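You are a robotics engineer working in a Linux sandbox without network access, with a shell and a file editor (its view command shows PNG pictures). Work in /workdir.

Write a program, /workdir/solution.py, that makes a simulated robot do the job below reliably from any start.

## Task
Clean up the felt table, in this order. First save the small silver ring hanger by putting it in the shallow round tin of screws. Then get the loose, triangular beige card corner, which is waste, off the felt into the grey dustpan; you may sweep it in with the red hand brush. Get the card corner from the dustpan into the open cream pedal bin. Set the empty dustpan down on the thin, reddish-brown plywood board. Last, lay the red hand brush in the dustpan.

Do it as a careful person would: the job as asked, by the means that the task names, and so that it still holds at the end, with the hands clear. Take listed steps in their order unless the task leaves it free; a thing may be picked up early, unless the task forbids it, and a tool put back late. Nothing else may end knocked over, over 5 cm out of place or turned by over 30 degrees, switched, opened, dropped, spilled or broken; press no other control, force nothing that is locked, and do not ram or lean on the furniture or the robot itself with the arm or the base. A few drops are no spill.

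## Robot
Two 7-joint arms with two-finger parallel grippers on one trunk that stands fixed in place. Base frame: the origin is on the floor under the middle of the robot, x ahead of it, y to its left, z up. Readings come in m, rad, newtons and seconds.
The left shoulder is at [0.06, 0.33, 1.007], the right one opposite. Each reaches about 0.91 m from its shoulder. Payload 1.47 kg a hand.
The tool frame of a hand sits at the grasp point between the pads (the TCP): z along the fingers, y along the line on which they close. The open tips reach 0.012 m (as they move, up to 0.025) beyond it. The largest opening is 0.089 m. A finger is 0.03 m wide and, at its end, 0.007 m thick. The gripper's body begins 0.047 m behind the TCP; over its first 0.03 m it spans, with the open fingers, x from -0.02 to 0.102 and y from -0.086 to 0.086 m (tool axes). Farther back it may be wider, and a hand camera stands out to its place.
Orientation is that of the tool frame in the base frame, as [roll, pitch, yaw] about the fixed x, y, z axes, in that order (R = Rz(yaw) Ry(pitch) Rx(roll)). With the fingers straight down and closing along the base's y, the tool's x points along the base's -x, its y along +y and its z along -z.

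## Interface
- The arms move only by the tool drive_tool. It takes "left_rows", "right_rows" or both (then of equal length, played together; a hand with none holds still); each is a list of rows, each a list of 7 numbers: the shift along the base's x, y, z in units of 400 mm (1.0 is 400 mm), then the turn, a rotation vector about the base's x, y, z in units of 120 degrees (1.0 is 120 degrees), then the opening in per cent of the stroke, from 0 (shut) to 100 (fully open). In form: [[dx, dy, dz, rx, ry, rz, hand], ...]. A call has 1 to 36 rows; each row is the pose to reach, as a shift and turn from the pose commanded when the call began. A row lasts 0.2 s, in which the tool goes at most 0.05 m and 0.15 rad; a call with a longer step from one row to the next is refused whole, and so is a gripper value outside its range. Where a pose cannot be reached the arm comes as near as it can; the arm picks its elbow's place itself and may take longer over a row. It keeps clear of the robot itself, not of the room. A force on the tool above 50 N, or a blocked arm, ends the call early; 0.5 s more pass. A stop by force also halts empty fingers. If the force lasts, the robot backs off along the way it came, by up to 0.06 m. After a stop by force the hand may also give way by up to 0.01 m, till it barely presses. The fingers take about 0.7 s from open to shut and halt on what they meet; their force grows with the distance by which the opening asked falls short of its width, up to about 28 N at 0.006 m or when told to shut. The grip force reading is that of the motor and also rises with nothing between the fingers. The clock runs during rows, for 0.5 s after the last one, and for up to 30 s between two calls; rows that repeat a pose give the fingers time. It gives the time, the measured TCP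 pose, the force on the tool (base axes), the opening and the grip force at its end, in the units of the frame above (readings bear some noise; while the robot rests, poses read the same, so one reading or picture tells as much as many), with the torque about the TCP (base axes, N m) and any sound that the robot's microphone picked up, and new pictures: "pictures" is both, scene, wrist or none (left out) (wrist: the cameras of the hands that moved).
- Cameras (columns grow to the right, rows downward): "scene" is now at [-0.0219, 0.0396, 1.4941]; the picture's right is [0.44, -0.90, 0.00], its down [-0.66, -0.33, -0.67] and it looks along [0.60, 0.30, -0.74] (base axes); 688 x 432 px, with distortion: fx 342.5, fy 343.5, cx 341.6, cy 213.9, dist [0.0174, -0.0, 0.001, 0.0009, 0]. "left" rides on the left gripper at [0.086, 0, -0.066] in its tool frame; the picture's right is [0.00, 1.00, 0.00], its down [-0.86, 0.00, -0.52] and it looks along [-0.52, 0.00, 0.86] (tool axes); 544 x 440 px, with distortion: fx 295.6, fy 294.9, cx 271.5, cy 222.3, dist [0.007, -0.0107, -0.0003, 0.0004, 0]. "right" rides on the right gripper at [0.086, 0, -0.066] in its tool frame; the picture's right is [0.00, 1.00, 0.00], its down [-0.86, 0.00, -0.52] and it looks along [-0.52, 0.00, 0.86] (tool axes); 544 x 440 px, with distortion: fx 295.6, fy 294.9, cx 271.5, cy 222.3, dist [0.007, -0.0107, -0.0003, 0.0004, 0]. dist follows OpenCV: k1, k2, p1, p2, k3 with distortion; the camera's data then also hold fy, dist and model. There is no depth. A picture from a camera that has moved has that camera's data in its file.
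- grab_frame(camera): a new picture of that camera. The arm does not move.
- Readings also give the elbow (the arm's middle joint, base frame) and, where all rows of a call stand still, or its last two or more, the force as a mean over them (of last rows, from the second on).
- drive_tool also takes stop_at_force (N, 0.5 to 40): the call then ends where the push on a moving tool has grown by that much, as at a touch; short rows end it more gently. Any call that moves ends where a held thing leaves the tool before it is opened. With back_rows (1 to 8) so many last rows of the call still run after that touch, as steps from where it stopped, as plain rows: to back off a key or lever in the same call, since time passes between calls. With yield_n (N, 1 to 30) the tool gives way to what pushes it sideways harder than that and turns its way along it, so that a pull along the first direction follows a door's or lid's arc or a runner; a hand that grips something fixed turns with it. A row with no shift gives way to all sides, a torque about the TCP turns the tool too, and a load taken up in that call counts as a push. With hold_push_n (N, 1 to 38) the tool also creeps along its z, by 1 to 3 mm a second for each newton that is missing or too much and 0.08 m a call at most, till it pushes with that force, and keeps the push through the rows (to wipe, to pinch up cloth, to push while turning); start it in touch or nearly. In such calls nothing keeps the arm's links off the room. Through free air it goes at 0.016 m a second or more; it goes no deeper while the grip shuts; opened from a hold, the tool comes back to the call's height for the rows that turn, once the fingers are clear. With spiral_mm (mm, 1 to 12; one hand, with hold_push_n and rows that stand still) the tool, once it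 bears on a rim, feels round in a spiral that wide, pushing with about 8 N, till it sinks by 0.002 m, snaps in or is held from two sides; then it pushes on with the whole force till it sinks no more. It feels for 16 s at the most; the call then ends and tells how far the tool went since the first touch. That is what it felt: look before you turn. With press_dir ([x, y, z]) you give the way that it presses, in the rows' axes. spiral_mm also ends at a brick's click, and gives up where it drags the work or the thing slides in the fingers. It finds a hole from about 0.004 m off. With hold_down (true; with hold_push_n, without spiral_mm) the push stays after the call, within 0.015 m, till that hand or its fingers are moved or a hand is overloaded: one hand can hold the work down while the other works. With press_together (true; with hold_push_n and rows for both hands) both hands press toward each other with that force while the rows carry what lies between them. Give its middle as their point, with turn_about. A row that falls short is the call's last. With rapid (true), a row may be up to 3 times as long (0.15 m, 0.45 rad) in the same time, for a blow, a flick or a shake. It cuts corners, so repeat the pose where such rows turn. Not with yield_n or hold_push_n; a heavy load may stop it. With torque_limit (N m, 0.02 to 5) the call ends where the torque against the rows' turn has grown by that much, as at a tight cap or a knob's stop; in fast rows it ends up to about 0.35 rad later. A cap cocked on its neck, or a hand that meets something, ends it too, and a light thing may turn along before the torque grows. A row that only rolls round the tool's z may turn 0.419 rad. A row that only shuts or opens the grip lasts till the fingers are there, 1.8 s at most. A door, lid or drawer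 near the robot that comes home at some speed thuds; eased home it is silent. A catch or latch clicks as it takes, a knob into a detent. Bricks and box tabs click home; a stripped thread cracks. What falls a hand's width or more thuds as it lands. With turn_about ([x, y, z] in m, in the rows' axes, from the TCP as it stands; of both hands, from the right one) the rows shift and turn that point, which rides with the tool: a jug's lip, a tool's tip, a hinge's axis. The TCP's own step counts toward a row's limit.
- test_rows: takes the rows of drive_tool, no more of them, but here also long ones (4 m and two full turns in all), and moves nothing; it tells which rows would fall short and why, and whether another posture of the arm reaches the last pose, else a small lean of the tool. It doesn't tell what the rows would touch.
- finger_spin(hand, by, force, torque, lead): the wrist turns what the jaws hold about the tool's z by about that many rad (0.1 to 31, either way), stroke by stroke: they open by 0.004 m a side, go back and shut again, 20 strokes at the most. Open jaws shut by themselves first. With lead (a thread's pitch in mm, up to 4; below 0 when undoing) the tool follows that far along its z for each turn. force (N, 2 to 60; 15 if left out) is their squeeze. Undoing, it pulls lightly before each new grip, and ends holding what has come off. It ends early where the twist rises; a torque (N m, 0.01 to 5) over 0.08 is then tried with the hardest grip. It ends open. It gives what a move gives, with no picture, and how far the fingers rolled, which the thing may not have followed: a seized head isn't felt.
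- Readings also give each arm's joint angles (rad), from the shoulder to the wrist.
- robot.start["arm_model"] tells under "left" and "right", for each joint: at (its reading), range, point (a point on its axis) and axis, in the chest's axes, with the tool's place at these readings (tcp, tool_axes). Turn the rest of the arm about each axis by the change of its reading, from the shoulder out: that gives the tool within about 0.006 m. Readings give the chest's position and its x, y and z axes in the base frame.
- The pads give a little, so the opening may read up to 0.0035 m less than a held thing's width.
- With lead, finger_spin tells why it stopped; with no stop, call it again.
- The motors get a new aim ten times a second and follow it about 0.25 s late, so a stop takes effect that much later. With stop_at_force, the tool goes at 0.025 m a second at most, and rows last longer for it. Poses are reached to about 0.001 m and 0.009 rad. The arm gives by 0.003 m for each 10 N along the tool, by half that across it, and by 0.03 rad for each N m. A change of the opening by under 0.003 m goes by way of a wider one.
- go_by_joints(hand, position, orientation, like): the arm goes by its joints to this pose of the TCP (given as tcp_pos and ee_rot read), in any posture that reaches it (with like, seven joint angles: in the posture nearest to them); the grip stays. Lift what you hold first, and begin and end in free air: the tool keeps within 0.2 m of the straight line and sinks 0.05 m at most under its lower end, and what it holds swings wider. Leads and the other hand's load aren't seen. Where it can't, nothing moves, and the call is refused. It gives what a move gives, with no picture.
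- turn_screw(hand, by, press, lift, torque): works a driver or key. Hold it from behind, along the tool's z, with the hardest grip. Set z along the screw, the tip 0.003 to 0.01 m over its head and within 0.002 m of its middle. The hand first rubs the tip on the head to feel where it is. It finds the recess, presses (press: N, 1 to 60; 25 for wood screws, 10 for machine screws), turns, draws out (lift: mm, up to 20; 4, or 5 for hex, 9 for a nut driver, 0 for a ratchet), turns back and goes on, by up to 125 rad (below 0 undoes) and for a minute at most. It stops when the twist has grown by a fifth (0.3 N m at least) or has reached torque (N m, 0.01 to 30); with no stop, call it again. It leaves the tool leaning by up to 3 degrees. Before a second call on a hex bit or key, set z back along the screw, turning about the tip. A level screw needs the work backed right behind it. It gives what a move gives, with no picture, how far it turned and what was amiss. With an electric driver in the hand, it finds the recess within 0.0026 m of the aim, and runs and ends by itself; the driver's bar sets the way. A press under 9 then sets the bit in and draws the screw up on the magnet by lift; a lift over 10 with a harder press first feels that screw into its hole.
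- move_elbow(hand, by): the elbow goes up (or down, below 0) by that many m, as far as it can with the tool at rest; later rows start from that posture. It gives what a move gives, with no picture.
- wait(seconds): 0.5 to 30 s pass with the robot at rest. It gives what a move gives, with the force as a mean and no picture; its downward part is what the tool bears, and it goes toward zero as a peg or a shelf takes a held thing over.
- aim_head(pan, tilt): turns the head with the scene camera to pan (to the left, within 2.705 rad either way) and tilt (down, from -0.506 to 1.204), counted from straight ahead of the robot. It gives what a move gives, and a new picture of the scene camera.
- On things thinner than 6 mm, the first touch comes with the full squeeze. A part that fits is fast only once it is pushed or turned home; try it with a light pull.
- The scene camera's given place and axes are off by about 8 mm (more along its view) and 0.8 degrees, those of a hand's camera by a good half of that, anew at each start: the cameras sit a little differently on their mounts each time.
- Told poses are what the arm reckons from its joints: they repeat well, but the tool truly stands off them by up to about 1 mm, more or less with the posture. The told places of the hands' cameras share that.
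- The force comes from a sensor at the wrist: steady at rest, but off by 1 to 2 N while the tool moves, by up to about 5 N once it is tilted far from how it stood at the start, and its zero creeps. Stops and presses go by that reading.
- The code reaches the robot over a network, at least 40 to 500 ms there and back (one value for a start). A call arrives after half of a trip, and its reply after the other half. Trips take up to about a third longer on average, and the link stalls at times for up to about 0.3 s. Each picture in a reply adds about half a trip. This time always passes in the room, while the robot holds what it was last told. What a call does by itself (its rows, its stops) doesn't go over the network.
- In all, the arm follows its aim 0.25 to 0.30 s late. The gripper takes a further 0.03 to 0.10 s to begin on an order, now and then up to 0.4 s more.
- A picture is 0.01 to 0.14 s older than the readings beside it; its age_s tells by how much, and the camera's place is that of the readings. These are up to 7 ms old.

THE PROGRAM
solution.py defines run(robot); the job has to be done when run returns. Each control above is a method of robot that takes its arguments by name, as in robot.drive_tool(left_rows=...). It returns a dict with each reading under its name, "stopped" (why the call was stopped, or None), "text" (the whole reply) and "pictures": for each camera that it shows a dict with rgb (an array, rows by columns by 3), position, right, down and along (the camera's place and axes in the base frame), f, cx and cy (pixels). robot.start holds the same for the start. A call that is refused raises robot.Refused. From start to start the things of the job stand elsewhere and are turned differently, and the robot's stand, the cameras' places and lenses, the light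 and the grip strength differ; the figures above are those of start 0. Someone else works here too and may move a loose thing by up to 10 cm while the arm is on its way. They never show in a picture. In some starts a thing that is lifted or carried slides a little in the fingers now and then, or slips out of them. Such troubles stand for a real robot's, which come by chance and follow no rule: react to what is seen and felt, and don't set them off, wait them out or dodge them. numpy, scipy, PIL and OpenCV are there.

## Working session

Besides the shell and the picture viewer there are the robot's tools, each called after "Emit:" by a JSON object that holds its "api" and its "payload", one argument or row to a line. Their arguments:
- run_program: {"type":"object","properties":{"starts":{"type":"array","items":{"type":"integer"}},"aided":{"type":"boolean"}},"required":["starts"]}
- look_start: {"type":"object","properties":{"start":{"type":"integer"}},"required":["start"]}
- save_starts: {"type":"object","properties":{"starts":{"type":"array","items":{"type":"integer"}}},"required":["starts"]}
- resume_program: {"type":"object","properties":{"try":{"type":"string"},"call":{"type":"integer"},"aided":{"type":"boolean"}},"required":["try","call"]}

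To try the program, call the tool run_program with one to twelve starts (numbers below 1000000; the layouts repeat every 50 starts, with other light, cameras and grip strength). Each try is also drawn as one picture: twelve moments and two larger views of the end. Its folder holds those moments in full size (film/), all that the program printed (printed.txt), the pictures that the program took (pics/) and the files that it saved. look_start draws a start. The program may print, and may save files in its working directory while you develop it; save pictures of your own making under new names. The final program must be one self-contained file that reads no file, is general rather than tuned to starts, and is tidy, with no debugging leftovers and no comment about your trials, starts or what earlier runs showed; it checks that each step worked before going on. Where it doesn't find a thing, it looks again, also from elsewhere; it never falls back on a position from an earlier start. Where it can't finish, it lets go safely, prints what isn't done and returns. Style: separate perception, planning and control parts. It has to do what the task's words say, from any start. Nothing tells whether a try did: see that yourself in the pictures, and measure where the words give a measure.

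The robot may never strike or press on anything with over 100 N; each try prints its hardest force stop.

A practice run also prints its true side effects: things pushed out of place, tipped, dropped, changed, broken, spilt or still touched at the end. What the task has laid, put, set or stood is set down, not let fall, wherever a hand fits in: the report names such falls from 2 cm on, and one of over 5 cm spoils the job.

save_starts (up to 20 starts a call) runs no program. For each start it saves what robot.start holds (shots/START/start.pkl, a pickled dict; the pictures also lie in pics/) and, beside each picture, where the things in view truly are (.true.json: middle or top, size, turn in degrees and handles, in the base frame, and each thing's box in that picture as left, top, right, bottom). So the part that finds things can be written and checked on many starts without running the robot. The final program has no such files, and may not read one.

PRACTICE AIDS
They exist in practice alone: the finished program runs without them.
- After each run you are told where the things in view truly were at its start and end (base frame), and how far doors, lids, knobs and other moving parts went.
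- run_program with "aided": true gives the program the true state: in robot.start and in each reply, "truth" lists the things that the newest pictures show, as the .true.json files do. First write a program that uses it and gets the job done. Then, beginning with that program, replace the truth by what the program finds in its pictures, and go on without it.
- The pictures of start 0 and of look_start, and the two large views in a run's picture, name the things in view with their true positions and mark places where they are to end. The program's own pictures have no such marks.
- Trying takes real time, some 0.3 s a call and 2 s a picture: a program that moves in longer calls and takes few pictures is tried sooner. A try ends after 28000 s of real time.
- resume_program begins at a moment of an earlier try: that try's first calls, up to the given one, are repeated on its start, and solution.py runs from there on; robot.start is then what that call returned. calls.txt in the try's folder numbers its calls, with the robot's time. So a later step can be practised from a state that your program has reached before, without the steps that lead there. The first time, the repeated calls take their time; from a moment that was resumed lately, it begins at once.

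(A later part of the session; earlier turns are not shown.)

```bash
cd /workdir; cat dev/src/35_fit.py
```

```text
# ======================================================================================
# Perception: finding things by their outlines and colours
# ======================================================================================

# fill: the share of the outline that has the right colours; clear: the share of its surroundings
# that shows what should lie beneath; seen: the share of the thing that the best picture shows.
Sighting = namedtuple("Sighting", "thing score fill clear seen")

TABLE_GRID = ((0.1, -1.2), (1.2, 1.2))


def covers(thing, low, high, point):
    local = thing.pose.local(point)[:2]
    return bool((local > low).all() and (local < high).all())


def level_at(point, things):
    """The height of what a thing at this point rests on."""
    if "dustpan" in things and covers(things["dustpan"], *PAN_BODY, point):
        return things["dustpan"].pose.p[2] + PAN_FLOOR
    if "board" in things and covers(things["board"], -BOARD_HALF, BOARD_HALF, point):
        return TABLE + BOARD_TOP
    return TABLE


def resting(shape, x, y, yaw, others):
    """A thing at a place on the table, at the height of what lies there."""
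    if shape.name in ("board", "bin"):
        return Thing(shape, Pose.flat(x, y, yaw))
    return Thing(shape, Pose.flat(x, y, yaw, level_at(Pose.flat(x, y, yaw).place(shape.middle), others)))


class Backdrop:
    """What one picture would show without a certain thing, and where that thing would be hidden."""

    def __init__(self, view, shape, level, others):
        above = level + shape.highs[:, 2].max() / 3
        self.view, self.open = view, view.free & ~view.shadow(others.values(), above)
        self.match = view.likeness("felt")
        for points, colour in ((pose.place(part.points), part.colour) for other, pose in others.values() for part in other.parts):
            if points[:, 2].max() <= above + 0.004:
                area = np.zeros(view.size, np.uint8)
                paint(area, view.outline(view.pose.local(points)), 1)
                self.match = np.maximum(self.match, area * view.likeness(colour.split()[0]))
        if shape is HANGER:
            self.match = self.match * (1 - view.likeness("mirror"))

    def evidence(self, colour):
        """How much each pixel speaks for a colour rather than for the backdrop, from -1 to 1."""
        if colour.endswith(" or shade"):
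            return np.maximum(self.evidence(colour.split()[0]), 0)
        like = self.view.likeness(colour)
        return (like - np.maximum(self.match, 1 - like)) * self.open


class Window:
    """The part of a picture round a thing, scaled to suit the thing's size."""

    def __init__(self, backdrop, thing):
        self.backdrop, self.view, self.camera, self.shape = backdrop, backdrop.view, backdrop.view.pose, thing.shape
        radius, middle = self.shape.radius, thing.pose.place(self.shape.middle)
        self.rim = np.clip(0.3 * radius, 0.008, 0.02)
        low, high = self.shape.lows.min(0) - 0.03, self.shape.highs.max(0) + 0.03
        bounds = drum((0.24, 0), (0.24, high[2])) if self.shape is BIN else box(*np.ravel((low, high), "F"))
        span = self.view.outline(self.camera.local(thing.pose.place(bounds)))
        limits = np.array(self.view.size[::-1]) - 1
        self.low, high = np.clip([span.min(0), span.max(0)] if span is not None else np.zeros((2, 2)), 0, limits)
        self.depth = max(self.camera.local(middle)[2], 0.1)
        self.scale = min(self.depth / self.view.focal[0] / max(radius / 70, 0.0006), 3.0)
        self.size = tuple(((high - self.low) * self.scale).astype(int) + 1)
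        self.colours = sorted({part.colour for part in self.shape.parts})
        self.evidence = [self.cut(backdrop.evidence(colour)) for colour in self.colours]

    def cut(self, image):
        image = np.asarray(image, np.float32)
        to_image = np.column_stack([np.eye(2) / self.scale, self.low])
        return cv2.warpAffine(blur(image, 0.4 / self.scale) if self.scale < 0.7 else image, to_image, self.size,
                              flags=cv2.INTER_LINEAR | cv2.WARP_INVERSE_MAP)

    def labels(self, pose):
        """For each pixel, which of the thing's colours it would show: 1, 2, ..., or 0 for none."""
        seen_from = self.camera.inverse() @ pose
        labels = np.zeros(self.size[::-1], np.uint8)
        for k in np.argsort(-norm(seen_from.place(self.shape.lows + self.shape.highs) + seen_from.p)):
            points, colour = self.shape.parts[k]
            outline = self.view.outline(seen_from.place(points))
            if outline is not None:
                paint(labels, (outline - self.low) * self.scale, 1 + self.colours.index(colour))
        return labels

    def score(self, pose):
        """The evidence for a pose, in pixels of the picture."""
        labels = self.labels(pose)
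        return sum(evidence[labels == k + 1].sum() for k, evidence in enumerate(self.evidence)) / self.scale ** 2

    def tally(self, pose):
        """The pixels in sight within the outline and how many fit, and the same for a rim round it."""
        labels, in_sight = self.labels(pose), self.cut(self.backdrop.open) > 0.5
        fitting = 0.0
        for k, colour in enumerate(self.colours):
            fits = self.cut(self.view.likeness(colour)) if colour == "dark" else (self.evidence[k] + 1) / 2
            fitting += fits[(labels == k + 1) & in_sight].sum()
        rim = self.rim * self.view.focal[0] / self.depth * self.scale
        away = cv2.distanceTransform((labels == 0).astype(np.uint8), cv2.DIST_L2, 3)
        around = (away > 0.3 * rim) & (away < 1.3 * rim) & in_sight
        clear = self.cut(self.backdrop.match)[around].sum()
        return np.array([np.count_nonzero(labels * in_sight), fitting, around.sum(), clear]) / self.scale ** 2


class EdgeWindow:
    """A close picture of a large thing, judged by its edges; the thing may seem a little larger or smaller."""

    OFFSETS = np.linspace(-0.012, 0.012, 25)
    SIZES = np.array([0.97, 0.985, 1.0, 1.015])
    BREADTH = 20

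    def __init__(self, backdrop, thing):
        self.backdrop, self.view, self.camera = backdrop, backdrop.view, backdrop.view.pose
        edges, middle = thing.shape.edges, thing.shape.edges.mean((0, 1))
        self.edges = middle + (edges - middle) * self.SIZES[:, None, None, None]
        self.lengthwise = abs(edges[:, 1] - edges[:, 0]).argmax(1) == 0
        self.field = np.dstack([*self.view.edges, np.ones(self.view.size)]).astype(np.float32)
        self.field *= grow(backdrop.open, -2)[..., None]

    def responses(self, pose):
        """For each size and edge, the pixels in sight and how many lie on a like edge at each sideways offset."""
        ends = (self.camera.inverse() @ pose).place(self.edges.reshape(-1, 2, 3))
        first, last = self.view.pixels(ends[:, 0]), self.view.pixels(ends[:, 1])
        length = norm(last - first) * (ends[..., 2].min(1) > 0.06)
        nx, ny = unit((last - first)[:, ::-1] * (1, -1) + 1e-6).T
        sideways = np.stack([nx, ny], 1) * self.view.focal[0] / np.maximum(ends[..., 2].mean(1), 0.06)[:, None]
        spots = np.linspace(first, last, 14)[1:-1, :, None] + sideways[:, None] * self.OFFSETS[:, None]
        spots = spots.reshape(12, -1, 2).astype(np.float32)
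        found = cv2.remap(self.field, spots, None, cv2.INTER_LINEAR).mean(0).reshape(len(ends), -1, 3)
        alike = found[..., 0] * (ny * ny - nx * nx)[:, None] + found[..., 1] * (2 * nx * ny)[:, None]
        return ((length * found[:, len(self.OFFSETS) // 2, 2]).reshape(len(self.SIZES), -1),
                (length[:, None] * np.maximum(alike, 0)).reshape(len(self.SIZES), -1, len(self.OFFSETS)))

    def scores(self, alike):
        return self.BREADTH * (alike * (1 - abs(self.OFFSETS) / 0.012)).max(-1).sum(-1)

    def score(self, pose):
        return self.scores(self.responses(pose)[1]).max()

    def tally(self, pose):
        """As for a window; of the edges along and across the thing, those that fit worse count."""
        in_sight, alike = self.responses(pose)
        size = self.scores(alike).argmax()
        in_sight, met = in_sight[size], alike[size][:, abs(self.OFFSETS) < 0.0025].max(1)
        fill = min((met[kind].sum() + 10) / (in_sight[kind].sum() + 15) for kind in (self.lengthwise, ~self.lengthwise))
        return self.BREADTH * in_sight.sum() * np.array([1, fill, 1, 1])


def by_edges(shape, view):
    return view.close and shape is BIN or view.camera != "scene" and shape is PAN


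def share_in_sight(backdrop, thing):
    shape = thing.shape
    points = shape.edges.mean(1) if by_edges(shape, backdrop.view) else 0.8 * shape.skin + 0.2 * shape.middle
    return float(backdrop.view.sample(backdrop.open, thing.pose.place(points)[None]).mean())


def fit(thing, backdrops, others, anchor=None):
    """Move and turn a thing till its outline fits the pictures best; None if they do not show it.

    Where the pictures leave it open, the thing keeps to the anchor, its last known pose.
    """
    shape, level = thing.shape, thing.pose.p[2]
    if max(share_in_sight(backdrop, thing) for backdrop in backdrops) < 0.1:
        return None
    windows = [(EdgeWindow if by_edges(shape, backdrop.view) else Window)(backdrop, thing) for backdrop in backdrops]
    arm = 0.6 * norm(shape.corners[:, :2]).max()
    area = sum(window.tally(thing.pose)[0] for window in windows)

    def score(state):
        pose = Pose.flat(state[0], state[1], state[2] / arm, level)
        off = [*(pose.p - anchor.p)[:2], arm * wrap(pose.yaw - anchor.yaw)] if anchor else 0
        return sum(window.score(pose) for window in windows) - area * np.minimum(np.abs(off), 0.03).sum()

    state, axes = np.array([*thing.pose.p[:2], thing.pose.yaw * arm]), rot_z(thing.pose.yaw).T
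    if shape is TIN or shape is BIN and all(window.view.close for window in windows):
        axes = axes[:2]
    elif shape is BIN and thing.pose is not anchor:
        state = climb(score, state, 0.012, axes[:2])
        state = max((state + (0, 0, yaw * arm) for yaw in wrap(turns(60))), key=score)
    elif shape is PAN and any(by_edges(shape, window.view) for window in windows):
        state = max((state + step @ axes[:2] for step in product(np.linspace(-0.024, 0.024, 7), repeat=2)), key=score)
    state = climb(score, state, min(0.012, 0.25 * shape.radius), axes)
    found = resting(shape, state[0], state[1], state[2] / arm, others)
    inside, fitting, around, clear = sum(window.tally(found.pose) for window in windows)
    seen = max(share_in_sight(window.backdrop, found) for window in windows)
    return Sighting(found, score(state), fitting / max(inside, 20), clear / max(around, 20), seen)


def climb(score, state, step, axes):
    """A local maximum, found by trial steps that shrink."""
    best = score(state)
    for _ in range(60):
        before = state
        for axis in axes:
            for trial in (state + step * axis, state - step * axis):
                value = score(trial)
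                if value > best:
                    best, state = value, trial
                    break
        if state is before:
            step /= 2
            if step < 0.0003:
                break
        elif score(2 * state - before) > best:
            state = 2 * state - before
            best = score(state)
    return state


def plan_scores(shape, backdrops, grid, yaws):
    """For each turn and place of a low thing, how well the pictures, laid flat, match its plan."""
    half = int(norm(shape.corners[:, :2]).max() / grid.cell) + 10
    layers = {}
    for part, low, high in zip(shape.parts, shape.lows[:, 2], shape.highs[:, 2]):
        if part.colour != "dark":
            layers.setdefault((part.colour, round((0.8 * low + 0.2 * high) / 0.02) * 0.02), []).append(part)
    maps = {(colour, z): flat_map(backdrops, [b.evidence(colour) for b in backdrops], grid.points(TABLE + z))
            for colour, z in layers}
    clutter = flat_map(backdrops, [(1 - b.match) * b.open for b in backdrops], grid.points(TABLE))
    clutter_weight = 0.7 if shape.radius > 0.1 else 2.0
    scores = np.zeros((len(yaws), *grid.shape), np.float32)
    for score, yaw in zip(scores, yaws):
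        whole = np.zeros((2 * half + 1,) * 2, bool)
        for key, parts in layers.items():
            plan = np.zeros(whole.shape, np.uint8)
            for part in parts:
                paint(plan, (part.points @ rot_z(yaw).T)[:, 1::-1] / grid.cell + half, 1)
            score += correlate(maps[key], plan)
            whole |= plan > 0
        rim = grow(whole, 8 if shape.radius < 0.1 else 5) & ~grow(whole, 3)
        score -= correlate(clutter, rim * clutter_weight * whole.sum() / rim.sum())
    return scores


def bin_scores(backdrops, grid):
    """For each place of the bin, how much of its wall the pictures show there."""
    score = np.zeros(grid.shape)
    for backdrop in backdrops:
        cream = backdrop.evidence("cream")
        for outward, height in product(ring(1, 0, 12), (0.06, 0.14, 0.22, 0.3)):
            points = grid.points(TABLE + height) + 0.12 * outward
            ray = backdrop.view.pose.p - points
            score += backdrop.view.sample(cream, points) * np.maximum(ray @ outward, 0) / norm(ray) ** 3
    return score[None]


def rough_places(shape, backdrops, others, bounds, count):
    """The places within reach where the pictures best match a thing's colours."""
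    backdrops = [backdrop for backdrop in backdrops if not (backdrop.view.close and len(shape.edges))]
    if not backdrops:
        return
    grid = Grid(*bounds, np.clip(shape.radius / 14, 0.002, 0.012))
    yaws = turns(1 if shape is TIN else 12 if shape.radius < 0.03 else 24)
    scores = bin_scores(backdrops, grid) if shape is BIN else plan_scores(shape, backdrops, grid, yaws)
    reach = np.minimum(*(norm(grid.points(TABLE) - shoulder) for shoulder in SHOULDER.values()))
    best = scores.max(0) * (reach < (1.1 if shape.name in ("brush", "board") else 0.93))
    for _ in range(count):
        row, col = np.unravel_index(best.argmax(), best.shape)
        if best[row, col] <= 0:
            return
        yield resting(shape, *grid.point(row, col, TABLE)[:2], yaws[scores[:, row, col].argmax()], others)
        cv2.circle(best, (int(col), int(row)), int(np.clip(shape.radius, 0.03, 0.08) / grid.cell), 0, -1)


def correlate(image, kernel):
    return cv2.filter2D(image, -1, kernel.astype(np.float32), borderType=cv2.BORDER_CONSTANT)


def flat_map(backdrops, images, points):
    """The mean of some pictures' values at a raster of points; the nearer pictures count more."""
    total, weight = 0.0, 0.05
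    for backdrop, image in zip(backdrops, images):
        near = 1 / np.maximum(norm(points - backdrop.view.pose.p), 0.3) ** 2
        total = total + near * backdrop.view.sample(image, points)
        weight = weight + near * backdrop.view.sample(backdrop.open, points)
    return (total / weight).astype(np.float32)


def hanger_in_tin(view, tin):
    """How well the hanger's outline matches the edges within the tin in a close picture, up to 1."""
    cell, half = 0.0007, 30
    points = Grid(tin.pose.p - TIN_RADIUS, tin.pose.p + TIN_RADIUS, cell).points(tin.pose.p[2] + 0.005)
    off_middle = norm((points - tin.pose.p)[..., :2])
    inside = (off_middle < TIN_RADIUS - 0.006) * (view.sample(grow(view.free, -2), points) > 0.99)
    edges = [field * inside for field in edge_field(view.sample(view.colour[0], points), 0.012)]
    best = 0.0
    for yaw, pitch in product(turns(36), (0, 0.4, 0.8)):
        plan = np.zeros((2 * half + 1,) * 2, np.uint8)
        for part in HANGER.parts:
            paint(plan, (part.points @ (rot_z(yaw) @ rot_y(pitch)).T)[:, 1::-1] / cell + half, 1)
        wanted = edge_field(plan, 0.2)
        score = sum(correlate(field, kernel) for field, kernel in zip(edges, wanted)) / np.hypot(*wanted).sum()
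        best = max(best, score[off_middle < TIN_RADIUS - 0.012].max())
    return best


def card_in_bin(view, bin_):
    """The area of the largest beige patch on the bin's floor, in a picture taken from above."""
    cell = 0.002
    points = Grid(bin_.pose.p - BIN_RADIUS, bin_.pose.p + BIN_RADIUS, cell).points(TABLE + 0.04)
    at_mouth = points + (view.pose.p - points) * (BIN_HEIGHT - 0.04) / (view.pose.p[2] - TABLE - 0.04)
    inside = np.maximum(*(norm((p - bin_.pose.p)[..., :2]) for p in (points, at_mouth))) < BIN_RADIUS - 0.012
    inside &= view.sample(view.free, points) > 0.99
    if not inside.any():
        return 0.0
    light, red, yellow = (blur(view.sample(channel, points), 1.5) for channel in view.colour)
    beige = inside & (red + yellow > np.median((red + yellow)[inside]) + 0.12) & (light > np.median(light[inside]) + 0.1)
    areas = cv2.connectedComponentsWithStats(grow(grow(beige, -2), 2).astype(np.uint8))[2][1:, cv2.CC_STAT_AREA]
    return areas.max(initial=0) * cell ** 2


def table_front(views, things):
    """The table's front edge: the level direction from it across the table, and its offset that way."""
    grid = Grid((-0.1, -1.0), (0.8, 1.0), 0.005)
    points, rise = grid.points(TABLE), 0.0
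    for view in views:
        in_sight = grow(view.sample(view.free & ~view.shadow(things.values(), 0), points) > 0.99, -3)
        felt = blur(view.sample(view.felt, points), 1.0)
        rise = rise + np.stack([cv2.Sobel(felt, cv2.CV_32F, k, 1 - k) * in_sight for k in (0, 1)], -1)
    edge = norm(rise) > 0.5
    points, rise = points[edge][:, :2], rise[edge]
    best = (-np.inf, None, None)
    for across in map(heading, np.radians(np.arange(-70, 70.1, 0.5))):
        votes, offsets = np.histogram(points @ across[:2], np.arange(-0.1, 0.55, 0.005), weights=rise @ across[:2])
        votes = np.convolve(votes, (1, 2, 1), "same")
        best = max(best, (votes.max(), across, offsets[votes.argmax()]), key=lambda entry: entry[0])
    return best[1:]


def find_frame(views, things, front):
    """The face of the big gold frame that leans at the table's end; None if its foot is not seen."""
    (across, edge), bin_ = front, things["bin"].pose.p
    points = Grid(*TABLE_GRID, 0.005).points(TABLE)
    gold = np.zeros(points.shape[:2], bool)
    for view in views:
        seen = view.sample(view.likeness("gold") * (view.free & ~view.shadow(things.values(), 0)), points) > 0.4
        bristles = grow(view.sample(view.likeness("red"), points) > 0.6, 12)
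        gold |= grow(grow(seen, -1), 1) & ~bristles
    points = points[gold & (points @ across > edge + 0.03) & (points @ across < edge + 0.85)]
    gaps = []
    for side in (1, -1):
        beyond = np.sort((points - bin_) @ np.cross(UP, across) * side)
        gaps += [(gap, side) for gap in beyond[beyond > 0.1][20:21] if gap < 0.55]
    if not gaps:
        return None
    gap, side = min(gaps)
    outward = side * np.cross(UP, across)
    normal = outward * np.cos(FRAME_LEAN) - UP * np.sin(FRAME_LEAN)
    return Wall(normal, (bin_ + (gap - 0.015) * outward) @ normal)
```

```bash
cd /workdir; cat dev/src/40_eyes.py dev/src/55_goals.py
```

```text
# ======================================================================================
# Perception: keeping track of the table
# ======================================================================================

# The least fill, clear and seen with which a sighting counts.
LEAST = {"bin": (.80, .00, .35), "dustpan": (.80, .65, .45), "board": (.78, .58, .30), "card": (.70, .76, .60),
         "tin": (.73, .78, .70), "brush": (.62, .45, .45), "hanger": (.62, .88, .80)}
# How much less is needed of a thing that is seen about where it is known to be.
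LENIENCY = np.array([.10, .22, .22])


def middle_of(thing):
    return thing.pose.place(thing.shape.middle)


def shows_well(view, thing):
    """Whether a camera is near enough to a thing, and looks down on it steeply enough."""
    ray = view.pose.p - thing.pose.p
    return norm(ray) < 35 * thing.shape.radius and ray[2] > 0.55 * norm(ray)


class Eyes:
    """Takes pictures and keeps the places of the things up to date.

    A thing is doubted while its place is only a guess; the doubt tells how far off that may be.
    """

    CELLS = Grid(*TABLE_GRID, 0.02)
    NUDGE, ANYWHERE = 0.13, 3.0

    def __init__(self, arms):
        self.arms, self.cameras = arms, Cameras()
        self.things, self.doubted, self.missed = {}, {}, []
        self.front, self.walls, self.lid_seen = None, [], False
        self.seen, self.bare = np.zeros((2, *self.CELLS.shape), bool)

    def knows(self, name):
        return name in self.things and name not in self.doubted

    def expect(self, shape, pose):
        """Note where a thing should have come to rest."""
        x, y, _ = pose.place(shape.middle) - rot_z(pose.yaw) @ shape.middle
        self.things[shape.name] = resting(shape, x, y, pose.yaw, self.others(shape.name))
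        self.doubted[shape.name] = self.NUDGE + 0.6 * max(0, pose.p[2] - TABLE)

    def whereabouts(self, name):
        """A point on the table, and the distance from it within which the whole of a thing lies."""
        if name not in self.things:
            return np.array([0.6, 0.3, TABLE]), self.ANYWHERE
        thing = self.things[name]
        return np.append(middle_of(thing)[:2], TABLE), self.doubted.get(name, self.NUDGE) + thing.shape.radius

    def others(self, name):
        """The things that lie on the table, as far as is known, all but one."""
        held = self.arms.load and self.arms.load.shape.name
        return {key: thing for key, thing in self.things.items()
                if key not in (name, held) and self.doubted.get(key) != self.ANYWHERE}

    def obstacles(self):
        """The things to keep clear of; till the bin has been in full view, its lid may stand on any side."""
        if self.lid_seen or "bin" not in self.things:
            return self.things
        place = self.things["bin"].pose.p
        return {**self.things, **{yaw: Thing(BIN, Pose(place, rot_z(yaw))) for yaw in turns(8)}}

    def view(self, camera, picture):
        centres, radii = self.arms.balls()
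        view = View(camera, picture, self.cameras, (centres, 1.1 * radii), self.others(None).values(),
                    self.arms.carried())
        self.cameras.add(view)
        return view

    def start_views(self):
        return [self.view(camera, picture) for camera, picture in self.arms.robot.start["pictures"].items()]

    def from_hand(self, hand):
        return self.view(hand, self.arms.call("grab_frame", camera=hand)["pictures"][hand])

    def from_head(self, point):
        ray = point - HEAD
        tilt = np.clip(np.arctan2(-ray[2], norm(ray[:2])), -0.5, 1.2)
        reply = self.arms.call("aim_head", pan=float(bearing(ray)), tilt=float(tilt))
        return self.view("scene", reply["pictures"]["scene"])

    def backdrops(self, thing, views):
        return [Backdrop(view, thing.shape, thing.pose.p[2], self.others(thing.shape.name)) for view in views]

    def share_seen(self, name, views):
        thing = self.things[name]
        return max(share_in_sight(backdrop, thing) for backdrop in self.backdrops(thing, views))

    def counts(self, sighting):
        """Whether a sighting is good enough to be taken for the thing."""
        shape, known = sighting.thing.shape, self.things.get(sighting.thing.shape.name)
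        in_place = (known and norm(middle_of(sighting.thing) - middle_of(known)) < 0.015 + 0.1 * shape.radius
                    and abs(wrap(sighting.thing.pose.yaw - known.pose.yaw)) * shape.radius < 0.07)
        return (np.array(sighting[2:]) >= LEAST[shape.name] - LENIENCY * bool(in_place)).all()

    def is_mirage(self, sighting, views):
        """Whether a thing seen from afar lies where a close look has already found nothing."""
        thing = sighting.thing
        return not any(view.close for view in views) and any(
            name == thing.shape.name and norm(place - middle_of(thing)) < 0.02 for name, place in self.missed)

    def sightings(self, name, views):
        """The fits of a thing, on any of its sides, to the likeliest places where it may be."""
        known, others = self.things.get(name), self.others(name)
        middle, reach = self.whereabouts(name)
        bounds = np.maximum(middle[:2] - reach, TABLE_GRID[0]), np.minimum(middle[:2] + reach, TABLE_GRID[1])
        for shape in STANCES[name] if known else STANCES[name][:1]:
            backdrops = self.backdrops(Thing(shape, known.pose if known else Pose.flat(0, 0, 0)), views)
            anchor = known.pose if known and known.shape is shape else None
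            starts = list(rough_places(shape, backdrops, others, bounds, 4 if reach > 0.5 else 2))
            for start in starts + [known] * bool(anchor):
                sighting = fit(start, backdrops, others, anchor)
                if (sighting and self.counts(sighting) and not self.is_mirage(sighting, views)
                        and norm((middle_of(sighting.thing) - middle)[:2]) < reach - 0.8 * shape.radius):
                    as_known = anchor and (name in self.doubted or norm(anchor.turn_to(sighting.thing.pose)) < 0.6)
                    yield sighting._replace(score=sighting.score * (1.0 if as_known else 0.88))

    def find(self, name, views):
        """Look for a thing in some pictures; True if it is found."""
        best = max(self.sightings(name, views), key=lambda sighting: sighting.score, default=None)
        if best:
            self.things[name] = best.thing
            self.doubted.pop(name, None)
        return bool(best)

    def find_all(self, views):
        """Map the table anew, the larger things first."""
        self.things, self.front, self.walls = {}, None, []
        for name in ("bin", "dustpan", "board", "card", "tin", "brush", "hanger"):
            self.find(name, views)
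        self.map_room(views)

    def review(self, views, but=None):
        """Catch up with any thing that the pictures show to have moved."""
        for name, thing in self.others(but).items():
            good = [view for view in views if shows_well(view, thing)]
            if not good or self.share_seen(name, good) < max(0.6, LEAST[name][2]):
                continue
            sighting = self.knows(name) and fit(thing, self.backdrops(thing, good), self.others(name), thing.pose)
            if sighting and (np.array(sighting[2:]) >= LEAST[name]).all():
                self.things[name] = sighting.thing
            elif not (sighting and self.counts(sighting)) and not self.find(name, views):
                self.doubted.setdefault(name, self.NUDGE)
        self.map_room(views)

    def belies(self, backdrop, thing):
        """Whether a picture in which a thing was not found shows that it has left its place."""
        name, share = thing.shape.name, share_in_sight(backdrop, thing)
        if share < max(0.3, LEAST[name][2] - 0.1):
            return False
        part = share < 0.5 and fit(thing, [backdrop], self.others(name), thing.pose)
        return not (part and part.fill > 0.55 and norm(middle_of(part.thing) - middle_of(thing)) < 0.015)

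    def check(self, hand, name):
        """Measure a thing again from close by; False if it should be in sight but is not found."""
        thing, views = self.things[name], [self.from_hand(hand)]
        found = self.find(name, views)
        if not found and thing.shape.radius > 0.2:
            views.append(self.from_head(middle_of(thing)))
            found = self.find(name, views[1:])
        if not found and any(self.belies(backdrop, thing) for backdrop in self.backdrops(thing, views)):
            self.doubted.setdefault(name, self.NUDGE)
            self.missed += [(name, middle_of(thing))] * (name == "hanger")
        self.review(views, but=name)
        return self.knows(name)

    def sees_inside(self, vessel, view):
        """Whether a picture shows the hanger in the tin, or the card in the bin."""
        thing = self.things[vessel]
        if vessel == "tin":
            return norm(view.pose.p - thing.pose.p) < 0.4 and hanger_in_tin(view, thing) > 0.41
        return card_in_bin(view, thing) > 6e-4

    def map_room(self, views):
        """Note the table's edge, the frame at its end, and where the felt is bare."""
        things = self.others(None)
        self.front = self.front or table_front(views, things)
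        frame = "bin" in things and find_frame(views, things, self.front)
        if frame and (not self.walls or -0.04 < frame.offset - self.walls[0].offset < 0):
            self.walls = [frame]
        for view in views:
            shown = self.shows(view, 1.3, things)
            self.seen |= shown
            self.bare[shown] = view.sample(grow(view.felt, -2), self.CELLS.points(TABLE))[shown] > 0.9

    def shows(self, view, farthest, things):
        """The cells of the table that a picture shows between some things, from no farther than a distance."""
        points = self.CELLS.points(TABLE)
        in_sight = grow(view.free & ~view.shadow(things.values(), TABLE + 0.012), -3)
        return (view.sample(in_sight, points) > 0.99) & (norm(points - view.pose.p) < farthest)

    def table_cells(self, margin=0.0):
        """The cells of the table on which a thing may lie within reach, a margin off the bin and the frame."""
        points = self.CELLS.points(TABLE + 0.01)
        across, edge = self.front
        cells = np.minimum(*(norm(points - shoulder) for shoulder in SHOULDER.values())) < 1.0
        cells &= (points @ across > edge) & (norm(points - self.things["bin"].pose.p) > BIN_RADIUS + margin / 2)
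        for wall in self.walls:
            cells &= points @ wall.normal < wall.offset - margin
        return cells

    def blind_spots(self):
        """The larger patches of the table that no picture has shown yet."""
        return grow(grow(self.table_cells() & ~self.seen, -1), 1)


# ======================================================================================
# Planning: where things are to go
# ======================================================================================

def by_cost(goals):
    return sorted(goals, key=lambda goal: goal.cost)


def tilted_goals(shape, middles, tilts, tilt_cost):
    """Goals that bring the middle of a thing to given points, at any turn and some tilt."""
    goals = []
    for (middle, cost), tilt in product(middles, np.radians(tilts)):
        for toward, yaw in product(turns(8), turns(6)) if tilt else product([0], turns(12)):
            axes = rot_z(toward) @ rot_y(tilt) @ rot_z(yaw - toward)
            place = middle + 0.5 * shape.radius * np.sin(tilt) * UP - axes @ shape.middle
            goals.append(Goal(Pose(place, axes), cost + tilt_cost * tilt ** 2))
    return by_cost(goals)


def goals_in_tin(tin, shape):
    """Poses of the hanger just above the screws."""
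    return tilted_goals(shape, [(tin.pose.place((0, 0, 0.0125 + shape.middle[2])), 0)], (0, 15, 30, 42), 4.0)


def goals_in_bin(bin_, shape):
    """Poses of the card in the bin's mouth, on the side away from the lid."""
    spots = [(0, -0.025, -0.03, 0), (0, -0.03, 0.015, 0.5)]
    middles = [(bin_.pose.place((x, y, BIN_HEIGHT + z)), cost) for x, y, z, cost in spots]
    return tilted_goals(shape, middles, (0, 25, 50, 70), 0.5)


def card_goals_in_pan(pan, shape):
    spots = [(0.05, 0, 0), (0.075, 0, 0.3), (0.06, 0.04, 0.4), (0.06, -0.04, 0.4)]
    middles = [(pan.pose.place((x, y, PAN_FLOOR + shape.middle[2])), cost) for x, y, cost in spots]
    return tilted_goals(shape, middles, (0,), 0)


def goals_on_board(board, shape):
    """Poses of the dustpan with its whole body on the board, the nearer to the middle the better."""
    goals = []
    body = box(*PAN_BODY.T.ravel(), 0, 0)
    for yaw in turns(24):
        spread = (body @ rot_z(yaw).T)[:, :2]
        low, high = -BOARD_HALF - spread.min(0) + 0.008, BOARD_HALF - spread.max(0) - 0.008
        if (low > high + 0.002).any():
            continue
        inset = np.minimum(0.012, (high - low) / 2)
        ideal = np.clip(0, low + inset, high - inset)
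        places = [np.clip(ideal + step, low, high) for step in [0, *ring(0.035, 0, 6)[:, :2]]]
        for place in np.unique(np.round(places, 3), axis=0):
            pose = Pose.flat(*place, yaw, BOARD_TOP)
            overhang = max(0, (abs(pose.place(shape.corners)[:, :2]) - BOARD_HALF).max())
            edge = np.minimum(place - low, high - place).min()
            goals.append(Goal(board.pose @ pose, 12 * norm(place) + 8 * overhang + 40 * max(0, 0.012 - edge)))
    return by_cost(goals)


@lru_cache(maxsize=None)
def brush_places(shape):
    """Poses in the pan's frame with the brush's head on the floor, clear of the walls and the handle."""
    points = np.vstack([np.linspace(part.points[:, None], part.points[None], 31).reshape(-1, 3)
                        for part in shape.parts])
    points = np.unique(np.round(points / 0.004) * 0.004, axis=0)
    goals = []
    for yaw in turns(24):
        turned, head = (p @ rot_z(yaw).T + PAN_FLOOR * UP for p in (points, shape.parts[2].points))
        fitting = []
        for x, y in product(np.arange(0.02, 0.111, 0.015), np.arange(-0.06, 0.061, 0.015)):
            place = (x, y, 0) - rot_z(yaw) @ (shape.middle * [1, 1, 0])
            low, high = (head + place).min(0), (head + place).max(0)
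            room = min(low[0] + 0.034, 0.16 - high[0], low[1] + 0.1185, 0.1185 - high[1])
            if room > 0.009:
                cost = 12 * np.hypot(x - 0.04, y) + 50 * max(0, 0.02 - room) + 10 * max(0, high[0] - 0.128)
                fitting.append(Goal(Pose.flat(*place[:2], yaw, PAN_FLOOR), cost))
        clear = (goal for goal in by_cost(fitting) if box_distance(
            (turned + goal.pose.p * [1, 1, 0])[:, None], PAN.lows[2:], PAN.highs[2:]).min() > 0.003)
        goals += islice(clear, 2)
    return by_cost(goals)


def brush_goals_in_pan(pan, shape):
    return [Goal(pan.pose @ goal.pose, goal.cost) for goal in brush_places(shape)]


def goals_on_felt(shape, grid, bare, near):
    """Places for a thing with bare felt all round it, the nearer to a point the better."""
    goals, half = [], int(shape.radius / grid.cell) + 5
    for yaw in turns(12):
        plan = np.zeros((2 * half + 1,) * 2, np.uint8)
        paint(plan, ((shape.corners - shape.middle) @ rot_z(yaw).T)[:, 1::-1] / grid.cell + half, 1)
        plan = grow(plan, 2)
        fits = correlate(bare.astype(np.float32), plan) > plan.sum() - 0.5
        for middle in grid.points(TABLE)[::3, ::3][fits[::3, ::3]]:
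            pose = Pose(middle - rot_z(yaw) @ (shape.middle * [1, 1, 0]), rot_z(yaw))
            goals.append(Goal(pose, 2 * norm((middle - near)[:2])))
    return by_cost(goals)


def gap_to(pan_pose, point):
    """How far the dustpan is from a point on the felt and from the fingers' way down to it."""
    return PAN.distance(pan_pose.local(point + np.outer((0, 0.05), UP))).min()


def goals_clear_of(pan_pose, point, grid, bare):
    """Places on bare felt, near where the dustpan stands, that leave more room round a point."""
    goals, least = [], max(0.045, gap_to(pan_pose, point) + 0.02)
    for far, toward, spin in product((0.04, 0.06, 0.09, 0.13), turns(12), (0, 0.3, -0.3, 0.6, -0.6)):
        pose = Pose.flat(*(pan_pose.p + far * heading(toward))[:2], pan_pose.yaw + spin)
        gap = gap_to(pose, point)
        if gap > least and bare[grid.index(pose.place(PAN.skin))].all():
            goals.append(Goal(pose, far + 0.3 * abs(spin) + 20 * max(0, 0.12 - gap)))
    return by_cost(goals)
```

```bash
cd /workdir; cat dev/src/50_plan.py
```

```text
# ======================================================================================
# Planning: free space and paths
# ======================================================================================

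LINK_MARGIN = 0.008
TRAVEL_MARGIN = 0.03
CLUTTER_HEIGHT = 0.045
GRAZE = 0.0025
AMPLE = 0.08


def pair_gaps(a, a_radii, b, b_radii):
    """The gaps between every ball of one set and every ball of another."""
    square = ((a * a).sum(-1)[..., :, None] + (b * b).sum(-1)[..., None, :]
              - 2 * a @ np.swapaxes(b, -1, -2))
    return np.sqrt(np.maximum(square, 0)) - a_radii[:, None] - b_radii


def polyline(corners, step=0.03, turn_step=0.12):
    """Evenly spaced poses along a chain of poses, both ends included."""
    return corners[:1] + [pose for a, b in zip(corners, corners[1:])
                          for pose in line_of_poses(a, b, step, turn_step)]


class Room:
    """What one arm, with its opening and its load, has to keep clear of."""

    def __init__(self, hand, things, walls, front, other_arm, opening, load=None):
        self.hand, self.things, self.walls, self.front, self.load = hand, things, walls, front, load
        self.other_arm = other_arm
        self.hand_balls = self.tool_balls = self.swung_balls = hand_balls(opening)
        if load:
            skin = np.column_stack([load.pose.place(load.shape.skin), np.zeros(len(load.shape.skin))])
            self.tool_balls = self.swung_balls = np.vstack([self.hand_balls, skin])
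        if load and load.sag:
            skin[:, :3] = skin[:, :3] @ rot_y(load.sag * np.sign(load.pose.R[1, 1])).T
            self.swung_balls = np.vstack([self.tool_balls, skin])

    def distance(self, points, floor=TABLE):
        flat = points.reshape(-1, 3)
        off_mast = flat - HEAD
        off_mast[:, 2] = np.maximum(off_mast[:, 2], 0)
        least = np.minimum.reduce([flat[:, 2] - floor, norm(off_mast) - 0.05, norm(flat - HEAD) - 0.14]
                                  + [wall.offset - flat @ wall.normal for wall in self.walls])
        for shape, pose in self.things:
            local = pose.local(flat)
            near = box_distance(local, shape.lows.min(0), shape.highs.max(0)) < 0.07 + AMPLE
            least[near] = np.minimum(least[near], shape.distance(local[near]))
        return least.reshape(points.shape[:-1])

    def tool_gaps(self, poses):
        """The free space round each ball of the hand and its load, at each of some tool poses."""
        centres = np.array([pose.place(self.tool_balls[:, :3]) for pose in poses])
        return self.distance(centres) - self.tool_balls[:, 3]

    def tool_fits(self, poses, taking, graze=GRAZE):
        """Whether the tool is free all along a line; a thing to be taken may touch what it lies by."""
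        gaps = self.tool_gaps(poses)
        if taking:
            load = slice(len(self.hand_balls), None)
            gaps[:, load] -= np.clip(gaps[0, load].min(), -0.012, 0)
        return gaps.min() > -graze

    def hand_gap(self, pose):
        """The free space between the hand and the things round it."""
        return (self.distance(pose.place(self.hand_balls[:, :3]), 0) - self.hand_balls[:, 3]).min()

    def arm_clearance(self, joints, floor=TABLE):
        """The free space round the arm's links, and between the tool and the robot."""
        centres, radii, link = arm_balls(self.hand, joints, self.tool_balls)
        gaps = pair_gaps(centres, radii, *self.other_arm).min(-1) - 0.05
        links = (link > 0) & (link < 6)
        gaps[..., links] = np.minimum(gaps[..., links], self.distance(centres[..., links, :], floor)
                                      - radii[links] - LINK_MARGIN)
        for near, far in ((link <= 1, link >= 4), ((link == 2) | (link == 3), link == 6)):
            own = pair_gaps(centres[..., far, :], radii[far], centres[..., near, :], radii[near])
            gaps[..., far] = np.minimum(gaps[..., far], own.min(-1) + 0.005)
        return np.minimum(gaps[..., link > 0].min(-1), AMPLE)

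    def travel_clearance(self, joints):
        """The free space on a move by the joints, above any clutter.

        The elbow may not hang under both the arm and the tool. A load has to stay over the table,
        and the dustpan has to stay about level.
        """
        floor = TABLE + CLUTTER_HEIGHT
        tcp, axes = tool_pose(self.hand, joints)
        centres = tcp[..., None, :] + self.swung_balls[:, :3] @ np.swapaxes(axes, -1, -2)
        clearance = np.minimum(self.arm_clearance(joints, floor),
                               (self.distance(centres, floor) - self.swung_balls[:, 3]).min(-1))
        clearance = np.minimum(clearance, elbow_height(self.hand, joints) - 0.015)
        if self.load:
            across, edge = self.front
            clearance = np.minimum(clearance, (tcp @ across - edge + 0.06) / 4)
        if self.load and self.load.shape is PAN:
            clearance = np.minimum(clearance, 0.5 * ((axes @ self.load.pose.R)[..., 2, 2] - 0.75))
        return clearance

    def along(self, joints, poses):
        """The arm's clearance along a line of poses from each of some postures, and where each ends.

        The clearance is below zero for a posture in which the line cannot be followed.
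        """
        track, miss = follow(self.hand, joints, poses)
        followed = (miss < 0.002) & (joint_room(track).min(1) > 0.1)
        return np.where(followed, self.arm_clearance(track).min(1), -1.0), track[:, -1]


class Router:
    """Finds a path in joint space from the end of an arm's trail of postures to a goal."""

    def __init__(self, room, trail, goal, margin, barred, rng):
        self.room, self.trail, self.margin, self.rng = room, trail, margin, rng
        self.barred = [posture for hand, posture in barred if hand == room.hand]
        self.ends = np.array([trail[-1], goal])
        self.end_clearance = room.travel_clearance(self.ends)

    def slack(self, joints):
        """Clearance beyond what is needed; less is needed close to a cramped end of the path."""
        from_ends = abs(joints[:, None] - self.ends).max(-1)
        need = (self.end_clearance - 0.004 + 0.03 * from_ends).min(1)
        slack = self.room.travel_clearance(joints) - np.minimum(need, self.margin)
        for posture in self.barred:
            slack[abs(joints - posture).max(1) < np.minimum(0.4, from_ends.min(1))] = -1
        return slack

    def free(self, a, b):
        way = np.linspace(a, b, int(abs(b - a).sum() / 0.08) + 3)
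        return self.slack(way[2::6]).min() > 0 and self.slack(way).min() > 0

    def samples(self, centres, spread):
        """Free postures scattered round some others, those that make the least detour first."""
        hand, count = self.room.hand, len(centres)
        scale = spread * self.rng.random((count, 1)) * [1.0, 0.8, 1.0, 0.8, 0.7, 0.7, 0.4]
        joints = centres + self.rng.normal(size=(count, 7)) * scale
        tcp, axes = tool_pose(hand, joints)
        joints = joints[(joint_room(joints) > 0.3) & (joints[:, 3] > 0.65) & (tcp[:, 0] > 0.05) & (axes[:, 2, 2] < 0)]
        joints = joints[self.slack(joints) > 0.005]
        tcp, end_tcps = tool_pose(hand, joints).p, tool_pose(hand, self.ends).p
        return joints[np.argsort((norm(joints[:, None] - self.ends) + 4 * norm(tcp[:, None] - end_tcps)).sum(1))]

    def gates(self, centres):
        """Postures with the upper arm upright: there the shoulder can swing round, to tilt the other way."""
        upright = centres * [0, 0, 0, 1, 1, 1, 1]
        upright[:, 2] = self.rng.uniform(-2, 2, len(centres))
        for gate in self.samples(upright, np.array([0, 0, 0, 1.2, 1.2, 1.2, 0]))[:5]:
            swung = gate + np.outer(np.arange(-2.4, 2.5, 0.6), [1, 0, -1, 0, 0, 0, 0])
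            yield from swung[joint_room(swung) > 0.3]

    def waypoints(self, trees):
        """Postures that may link two trees: some from between them, and those that the arm has been through."""
        for count, spread in enumerate((0.7, 1.2, 0.7, 1.2, 1.8, 0.7, 1.2, 1.8)):
            first, second = (self.rng.choice([node for node, _ in tree], 600) for tree in trees)
            # The shoulder's tilt need not keep step with the other joints.
            share = np.clip(self.rng.uniform(-0.3, 1.3, (600, 2)), 0, 1)[:, [0, count % 2, 0, 0, 0, 0, 0]]
            between = first + share * (second - first)
            nodes = self.samples(between, spread)
            yield from nodes[::len(nodes) // 60 + 1]
            if count == 2:
                yield from self.trail[::-1]
            if count >= 2 and self.ends[:, 1].prod() < 0:
                yield from self.gates(between)

    def path(self):
        """The postures to pass, the goal last; None if no path is found."""
        start, goal = self.ends
        if self.free(start, goal):
            return [goal]
        trees = [[(start, None)], [(goal, None)]]
        for node in self.waypoints(trees):
            links = [self.attach(tree, node) for tree in trees]
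            if all(links):
                return self.shortened(self.branch(links[0])[::-1] + self.branch(links[1])[1:])
        return None

    def attach(self, tree, node):
        nearest = sorted(tree[1:], key=lambda entry: norm(entry[0] - node))[:2]
        for parent in [tree[0]] + nearest + tree[3:][-1:]:
            if self.free(parent[0], node):
                tree.append((node, parent))
                return tree[-1]
        return None

    @staticmethod
    def branch(entry):
        nodes = []
        while entry:
            node, entry = entry
            nodes.append(node)
        return nodes

    def shortened(self, nodes):
        kept, at = [], 0
        while at < len(nodes) - 1:
            at = next((k for k in range(len(nodes) - 1, at + 1, -1) if self.free(nodes[at], nodes[k])), at + 1)
            kept.append(nodes[at])
        return kept


# ======================================================================================
# Planning: taking and setting down
# ======================================================================================

# The tool's pose in the thing's frame, and how the thing then sits in the hand.
Grasp = namedtuple("Grasp", "pose load width opening cost")
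# A line into a tool pose, with the postures in which it can be entered and what each costs.
Access = namedtuple("Access", "line entries costs")
Goal = namedtuple("Goal", "pose cost")
# One end of a transfer: the line and the posture chosen for it.
Visit = namedtuple("Visit", "line entry")
Transfer = namedtuple("Transfer", "hand shape grasp pick goal cost")

FINGER_ROOM = 0.026
TURNING_ROLL = np.pi / 4
LIFT = 0.115
HOVER = 0.04
# Places for an idle hand: the angle toward its own side, the distance from the shoulder, and the height.
DRAWN_IN = list(product((1.0, 0.5, 0.0), (0.2, 0.28), (1.25, 1.38)))
SWUNG_ACROSS = [(-0.8, 0.5, 1.1)]


def load_of(shape, tool, point, roll, sag):
    """How a thing sits in the shut fingers: jaws that are rolled far turn it onto its next side."""
    if abs(roll) > TURNING_ROLL:
        snap = rot_x(np.sign(roll) * np.pi / 2 - roll)
        tool = shape.upright.inverse() @ Pose(point - snap @ point, snap) @ tool
        shape = min(STANCES[shape.name], key=lambda stance: (stance.upright @ tool).R[2, 2])
        tool = shape.upright @ tool
    return Load(shape, tool.inverse(), sag)


@lru_cache(maxsize=None)
def grasps_of(shape):
    """The ways to take a thing, the surest first."""
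    found = []
    lean_cost = 0.6 if shape.radius > 0.06 else 4 if shape.radius > 0.03 else 30
    for point, width, cost, rolls, sag in shape.grips:
        for lean, roll, flip in product(np.radians(shape.leans), np.radians(rolls), (0, np.pi)):
            turning = abs(roll) > TURNING_ROLL
            opening = np.clip(width + min(width, FINGER_ROOM) + 0.02 * abs(roll) * (not turning), 0.03, FULL_OPENING)
            balls, tips = hand_balls(opening), box(-.015, .015, -opening / 2, opening / 2, 0, tip_reach(width))
            axes = rot_x(roll) @ rot_z(flip) @ FINGERS_DOWN @ rot_y(lean)
            lowest = shape.floor - (tips @ axes[2]).min()
            for short in (0.0, 0.007, 0.014) if turning else (0.006,):
                tcp = point - np.clip((point[2] - lowest) / axes[2, 2], short, 0.02) * axes[:, 2]
                if shape is HANGER:
                    tcp = tcp + 0.008 * np.sign(np.round(axes[2, 0], 3)) * axes[:, 0]
                pose = Pose(np.append(tcp[:2], max(tcp[2], lowest)), axes)
                load = load_of(shape, pose, point, roll, sag)
                # The upper finger has to touch first, or the lower one would topple the thing.
                pose = pose.shifted(-0.004 * turning * np.sign(axes[2, 1]) * axes[:, 1])
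                if (shape.distance(pose.place(balls[:, :3])) - balls[:, 3]).min() > -0.002:
                    risk = 1.9 + 6000 * short ** 2 if turning else 0.4 + 1.5 * abs(roll) if roll else 0
                    risk += lean_cost * lean ** 2 + sag * (not turning)
                    found.append(Grasp(pose, load, width, opening, cost + risk))
    return sorted(found, key=lambda grasp: grasp.cost)


def hover_line(line, loaded):
    """The poses from the outer end of a line to just short of its inner end.

    A load goes straight down; an empty hand moves square to the line on which its jaws shut.
    """
    jaws = line[-1].R[:, 1]
    if loaded or abs(jaws[2]) < 0.1:
        return line[:-1] + [line[-1].raised(HOVER)]
    hover = line[-1].shifted((HOVER + 0.01) * unit(UP - jaws[2] * jaws))
    return [line[0], hover.raised(0.03), hover]


def spread_out(joints, count):
    """The first postures of a list that differ clearly from each other."""
    kept = []
    for posture in joints:
        if len(kept) < count and all(abs(posture - other).max() > 0.25 for other in kept):
            kept.append(posture)
    return np.array(kept)


def cramp_cost(clearance):
    return 1.5 * np.clip(1 - clearance / 0.045, 0, 1) ** 2


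def travel_cost(start, end):
    return 0.08 * (abs(end - start) * [1, 1, 1, 1, 1, 1, 0.4]).sum(-1)


def other_hand(hand):
    return HANDS[hand == "left"]


class Planner:
    """Chooses hands, grasps and postures for a given state of the table and the arms.

    It shuns the tool poses at which something has gone wrong, and the postures that an arm would not take.
    """

    def __init__(self, things, walls, front, joints, shunned=(), barred=()):
        self.things, self.walls, self.front, self.joints = things, walls, front, joints
        self.shunned, self.barred = shunned, barred

    def posture_cost(self, hand, joints):
        """Dislikes joints near their stops, an elbow that is low or behind the shoulder, and past failures."""
        elbow = link_frames(hand, joints)[2][0] - SHOULDER[hand]
        cost = (2.0 * np.maximum(0.5 - joint_room(joints), 0) + 1.0 * np.maximum(0.15 - elbow[..., 2], 0)
                + 2.0 * np.maximum(-elbow[..., 0], 0))
        for side, posture in self.barred:
            if side == hand:
                same_flip = (joints[..., 1] * posture[1] > 0) & (self.joints[hand][1] * posture[1] < 0)
                cost = cost + 2.0 * (abs(joints - posture).max(-1) < 0.4) + 0.5 * same_flip
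        return cost

    def room(self, hand, opening, load=None, other_yields=False):
        """The room for one arm; the other arm counts as it stands, unless it will make way."""
        other = other_hand(hand)
        centres, radii, link = arm_balls(other, self.joints[other], np.vstack([PALM_BALLS, (0, 0, -.03, .09)]))
        other_arm = (centres[link == 0], radii[link == 0] + 0.03) if other_yields else (centres, radii)
        things = [thing for name, thing in self.things.items() if not (load and name == load.shape.name)]
        return Room(hand, things, self.walls, self.front, other_arm, opening, load)

    def ways_out(self, room, pose):
        """Lines on which the tool may leave a pose, with what each costs."""
        top = pose.raised(LIFT + 0.11 * room.load.sag)
        inward = unit((SHOULDER[room.hand] - pose.p) * [1, 1, 0])
        off_bin = unit((pose.p - self.things["bin"].pose.p) * [1, 1, 0])
        round_bin = np.cross(UP, inward) * np.sign(np.cross(UP, inward) @ off_bin)
        yield [pose, top], 0.0
        for side in (0.06 * inward, 0.07 * round_bin, 0.05 * inward + 0.12 * round_bin):
            yield [pose, pose.raised(0.045), top.shifted(side)], 0.1 + norm(side)

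    def access(self, room, pose, taking=False):
        """The best line to a tool pose; None if the pose is out of reach."""
        hand = room.hand
        if norm(pose.p - SHOULDER[hand]) > 0.906:
            return None
        joints = postures(hand, pose)
        if not len(joints) or not room.tool_fits([pose], taking):
            return None
        joints = joints[::len(joints) // 90 + 1]
        clear = room.arm_clearance(joints)
        rank = np.argsort(self.posture_cost(hand, joints) + cramp_cost(clear))
        joints = spread_out(joints[rank[clear[rank] > 0]], 10)
        failures = sum(side == hand and norm(bad.p - pose.p) < 0.02 and norm(bad.turn_to(pose)) < 0.2
                       for side, bad in self.shunned)
        best, risk = None, 0.6 * failures + 60 * max(0, 0.006 - room.hand_gap(pose))
        for corners, cost in self.ways_out(room, pose) if len(joints) else ():
            if not room.tool_fits(polyline(corners, 0.015), taking):
                continue
            clear, entries = room.along(joints, polyline(corners, 0.04))
            at_entry = room.travel_clearance(entries)
            ok = (clear > 0) & (joint_room(entries) > 0.22) & (at_entry > 0.003)
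            costs = cost + risk + self.posture_cost(hand, entries) + cramp_cost(clear) + cramp_cost(at_entry)
            if ok.any() and (best is None or costs[ok].min() < best.costs.min()):
                best = Access(corners[::-1], entries[ok], costs[ok])
            if ok.any() and np.minimum(clear, at_entry)[ok].max() > 0.03:
                break
        return best

    def best_goal(self, room, goals, starts, start_costs, limit=np.inf):
        """The cheapest goal for the room's load: cost, goal, the start posture's index, visit."""
        best, reached = None, 0
        for goal in goals:
            if goal.cost + start_costs.min() + 0.2 > limit or reached >= 20:
                break
            way = self.access(room, goal.pose @ room.load.pose.inverse())
            if way:
                reached += 1
                total = start_costs[:, None] + way.costs + goal.cost + travel_cost(starts[:, None], way.entries)
                i, j = np.unravel_index(total.argmin(), total.shape)
                if total[i, j] < limit:
                    limit, best = total[i, j], (total[i, j], goal, i, Visit(way.line, way.entries[j]))
        return best

    def transfer(self, thing, goals_for, limit=np.inf):
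        """The best way for one hand to take a thing to one of the goals for its shape; None if there is none."""
        best, goals_for = None, lru_cache(maxsize=None)(goals_for)
        for grasp, hand in product(grasps_of(thing.shape), HANDS):
            if grasp.cost + 0.4 > limit:
                break
            goals = goals_for(grasp.load.shape)
            if not goals or grasp.cost + goals[0].cost + 0.4 > limit:
                continue
            room = self.room(hand, grasp.opening, grasp.load, True)
            way = self.access(room, thing.pose @ grasp.pose, taking=True)
            if way:
                costs = grasp.cost + way.costs + 0.5 * travel_cost(self.joints[hand], way.entries)
                found = self.best_goal(room, goals, way.entries, costs, limit)
                if found:
                    limit, goal, i, _ = found
                    best = Transfer(hand, thing.shape, grasp, Visit(way.line, way.entries[i]), goal, limit)
        return best

    def relay(self, thing, goals_for, spots_for, limit):
        """A transfer to one of some spots from which a second one reaches the goals."""
        tried, spots_for = [], lru_cache(maxsize=None)(spots_for)

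        def untried(shape):
            return [spot for spot in spots_for(shape) if all(
                norm(spot.pose.p - pose.p) > 0.07 or abs(wrap(spot.pose.yaw - pose.yaw)) > 0.7 for pose in tried)]

        for _ in range(8):
            first = self.transfer(thing, untried, limit - 1.5)
            if not first:
                return None
            moved = Thing(first.grasp.load.shape, first.goal.pose)
            later = Planner({**self.things, thing.shape.name: moved}, self.walls, self.front, self.joints)
            if later.transfer(moved, goals_for, min(limit - first.cost, 5.5)):
                return first
            tried.append(moved.pose)
        return None

    def vantage(self, point, distance, hands, load=None):
        """A hand, the first if it will do, and a posture in which its camera looks down on a point."""
        best = (np.inf, None)
        for rank, hand in enumerate(hands):
            room = self.room(hand, FULL_OPENING, load, True)
            joints, costs = [np.zeros((0, 7))], [np.zeros(0)]
            for farther, tilt, toward in product((1.0, 1.35), (0.1, 0.4, 0.75), turns(8)):
                axes = rot_z(toward) @ rot_y(tilt)
                sight = point + np.linspace(0.12, farther * distance, 12)[:, None] * axes[:, 2]
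                for spin in turns(6) if room.distance(sight).min() > 0.02 else ():
                    camera = Pose(sight[-1], axes @ rot_z(spin) @ rot_x(np.pi - 0.12))
                    joints.append(postures(hand, camera @ HAND_CAMERA.inverse(), 10))
                    costs.append(np.full(len(joints[-1]), 0.6 * rank + 1.5 * tilt ** 2 + 2 * (farther - 1)))
            joints = np.concatenate(joints)
            costs = np.concatenate(costs) + self.posture_cost(hand, joints) + travel_cost(self.joints[hand], joints)
            for batch in np.array_split(np.argsort(costs), 20) if len(costs) > 20 else ():
                if costs[batch[0]] > best[0]:
                    break
                clear = room.travel_clearance(joints[batch])
                total = np.where(clear > 0.015, costs[batch] + 2 * cramp_cost(clear), np.inf)
                if total.min() < best[0]:
                    best = (total.min(), (hand, joints[batch[total.argmin()]]))
        return best[1]

    def rest(self, hand, places):
        """A posture with the fingers down at one of some places round an arm's shoulder.

        Where all of these are more cramped than the arm is now, it stays as it is.
        """
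        room, side = self.room(hand, FULL_OPENING), 1 if hand == "left" else -1
        best, least = (np.inf, self.joints[hand]), min(0.005, room.travel_clearance(self.joints[hand]))
        for angle, radius, height in places:
            place = SHOULDER[hand] * [1, 1, 0] + radius * heading(side * angle) + height * UP
            for yaw in side * angle + turns(4):
                joints = postures(hand, Pose(place, rot_z(yaw) @ FINGERS_DOWN), 16)
                if len(joints):
                    clear = room.travel_clearance(joints)
                    costs = (self.posture_cost(hand, joints) + travel_cost(self.joints[hand], joints) - 0.6 * angle
                             + 3 * cramp_cost(clear - 0.02) + 60 * np.maximum(0.02 - clear, 0))
                    costs[clear < least] = np.inf
                    best = min(best, (costs.min(), joints[costs.argmin()]), key=lambda entry: entry[0])
        return best[1]
```

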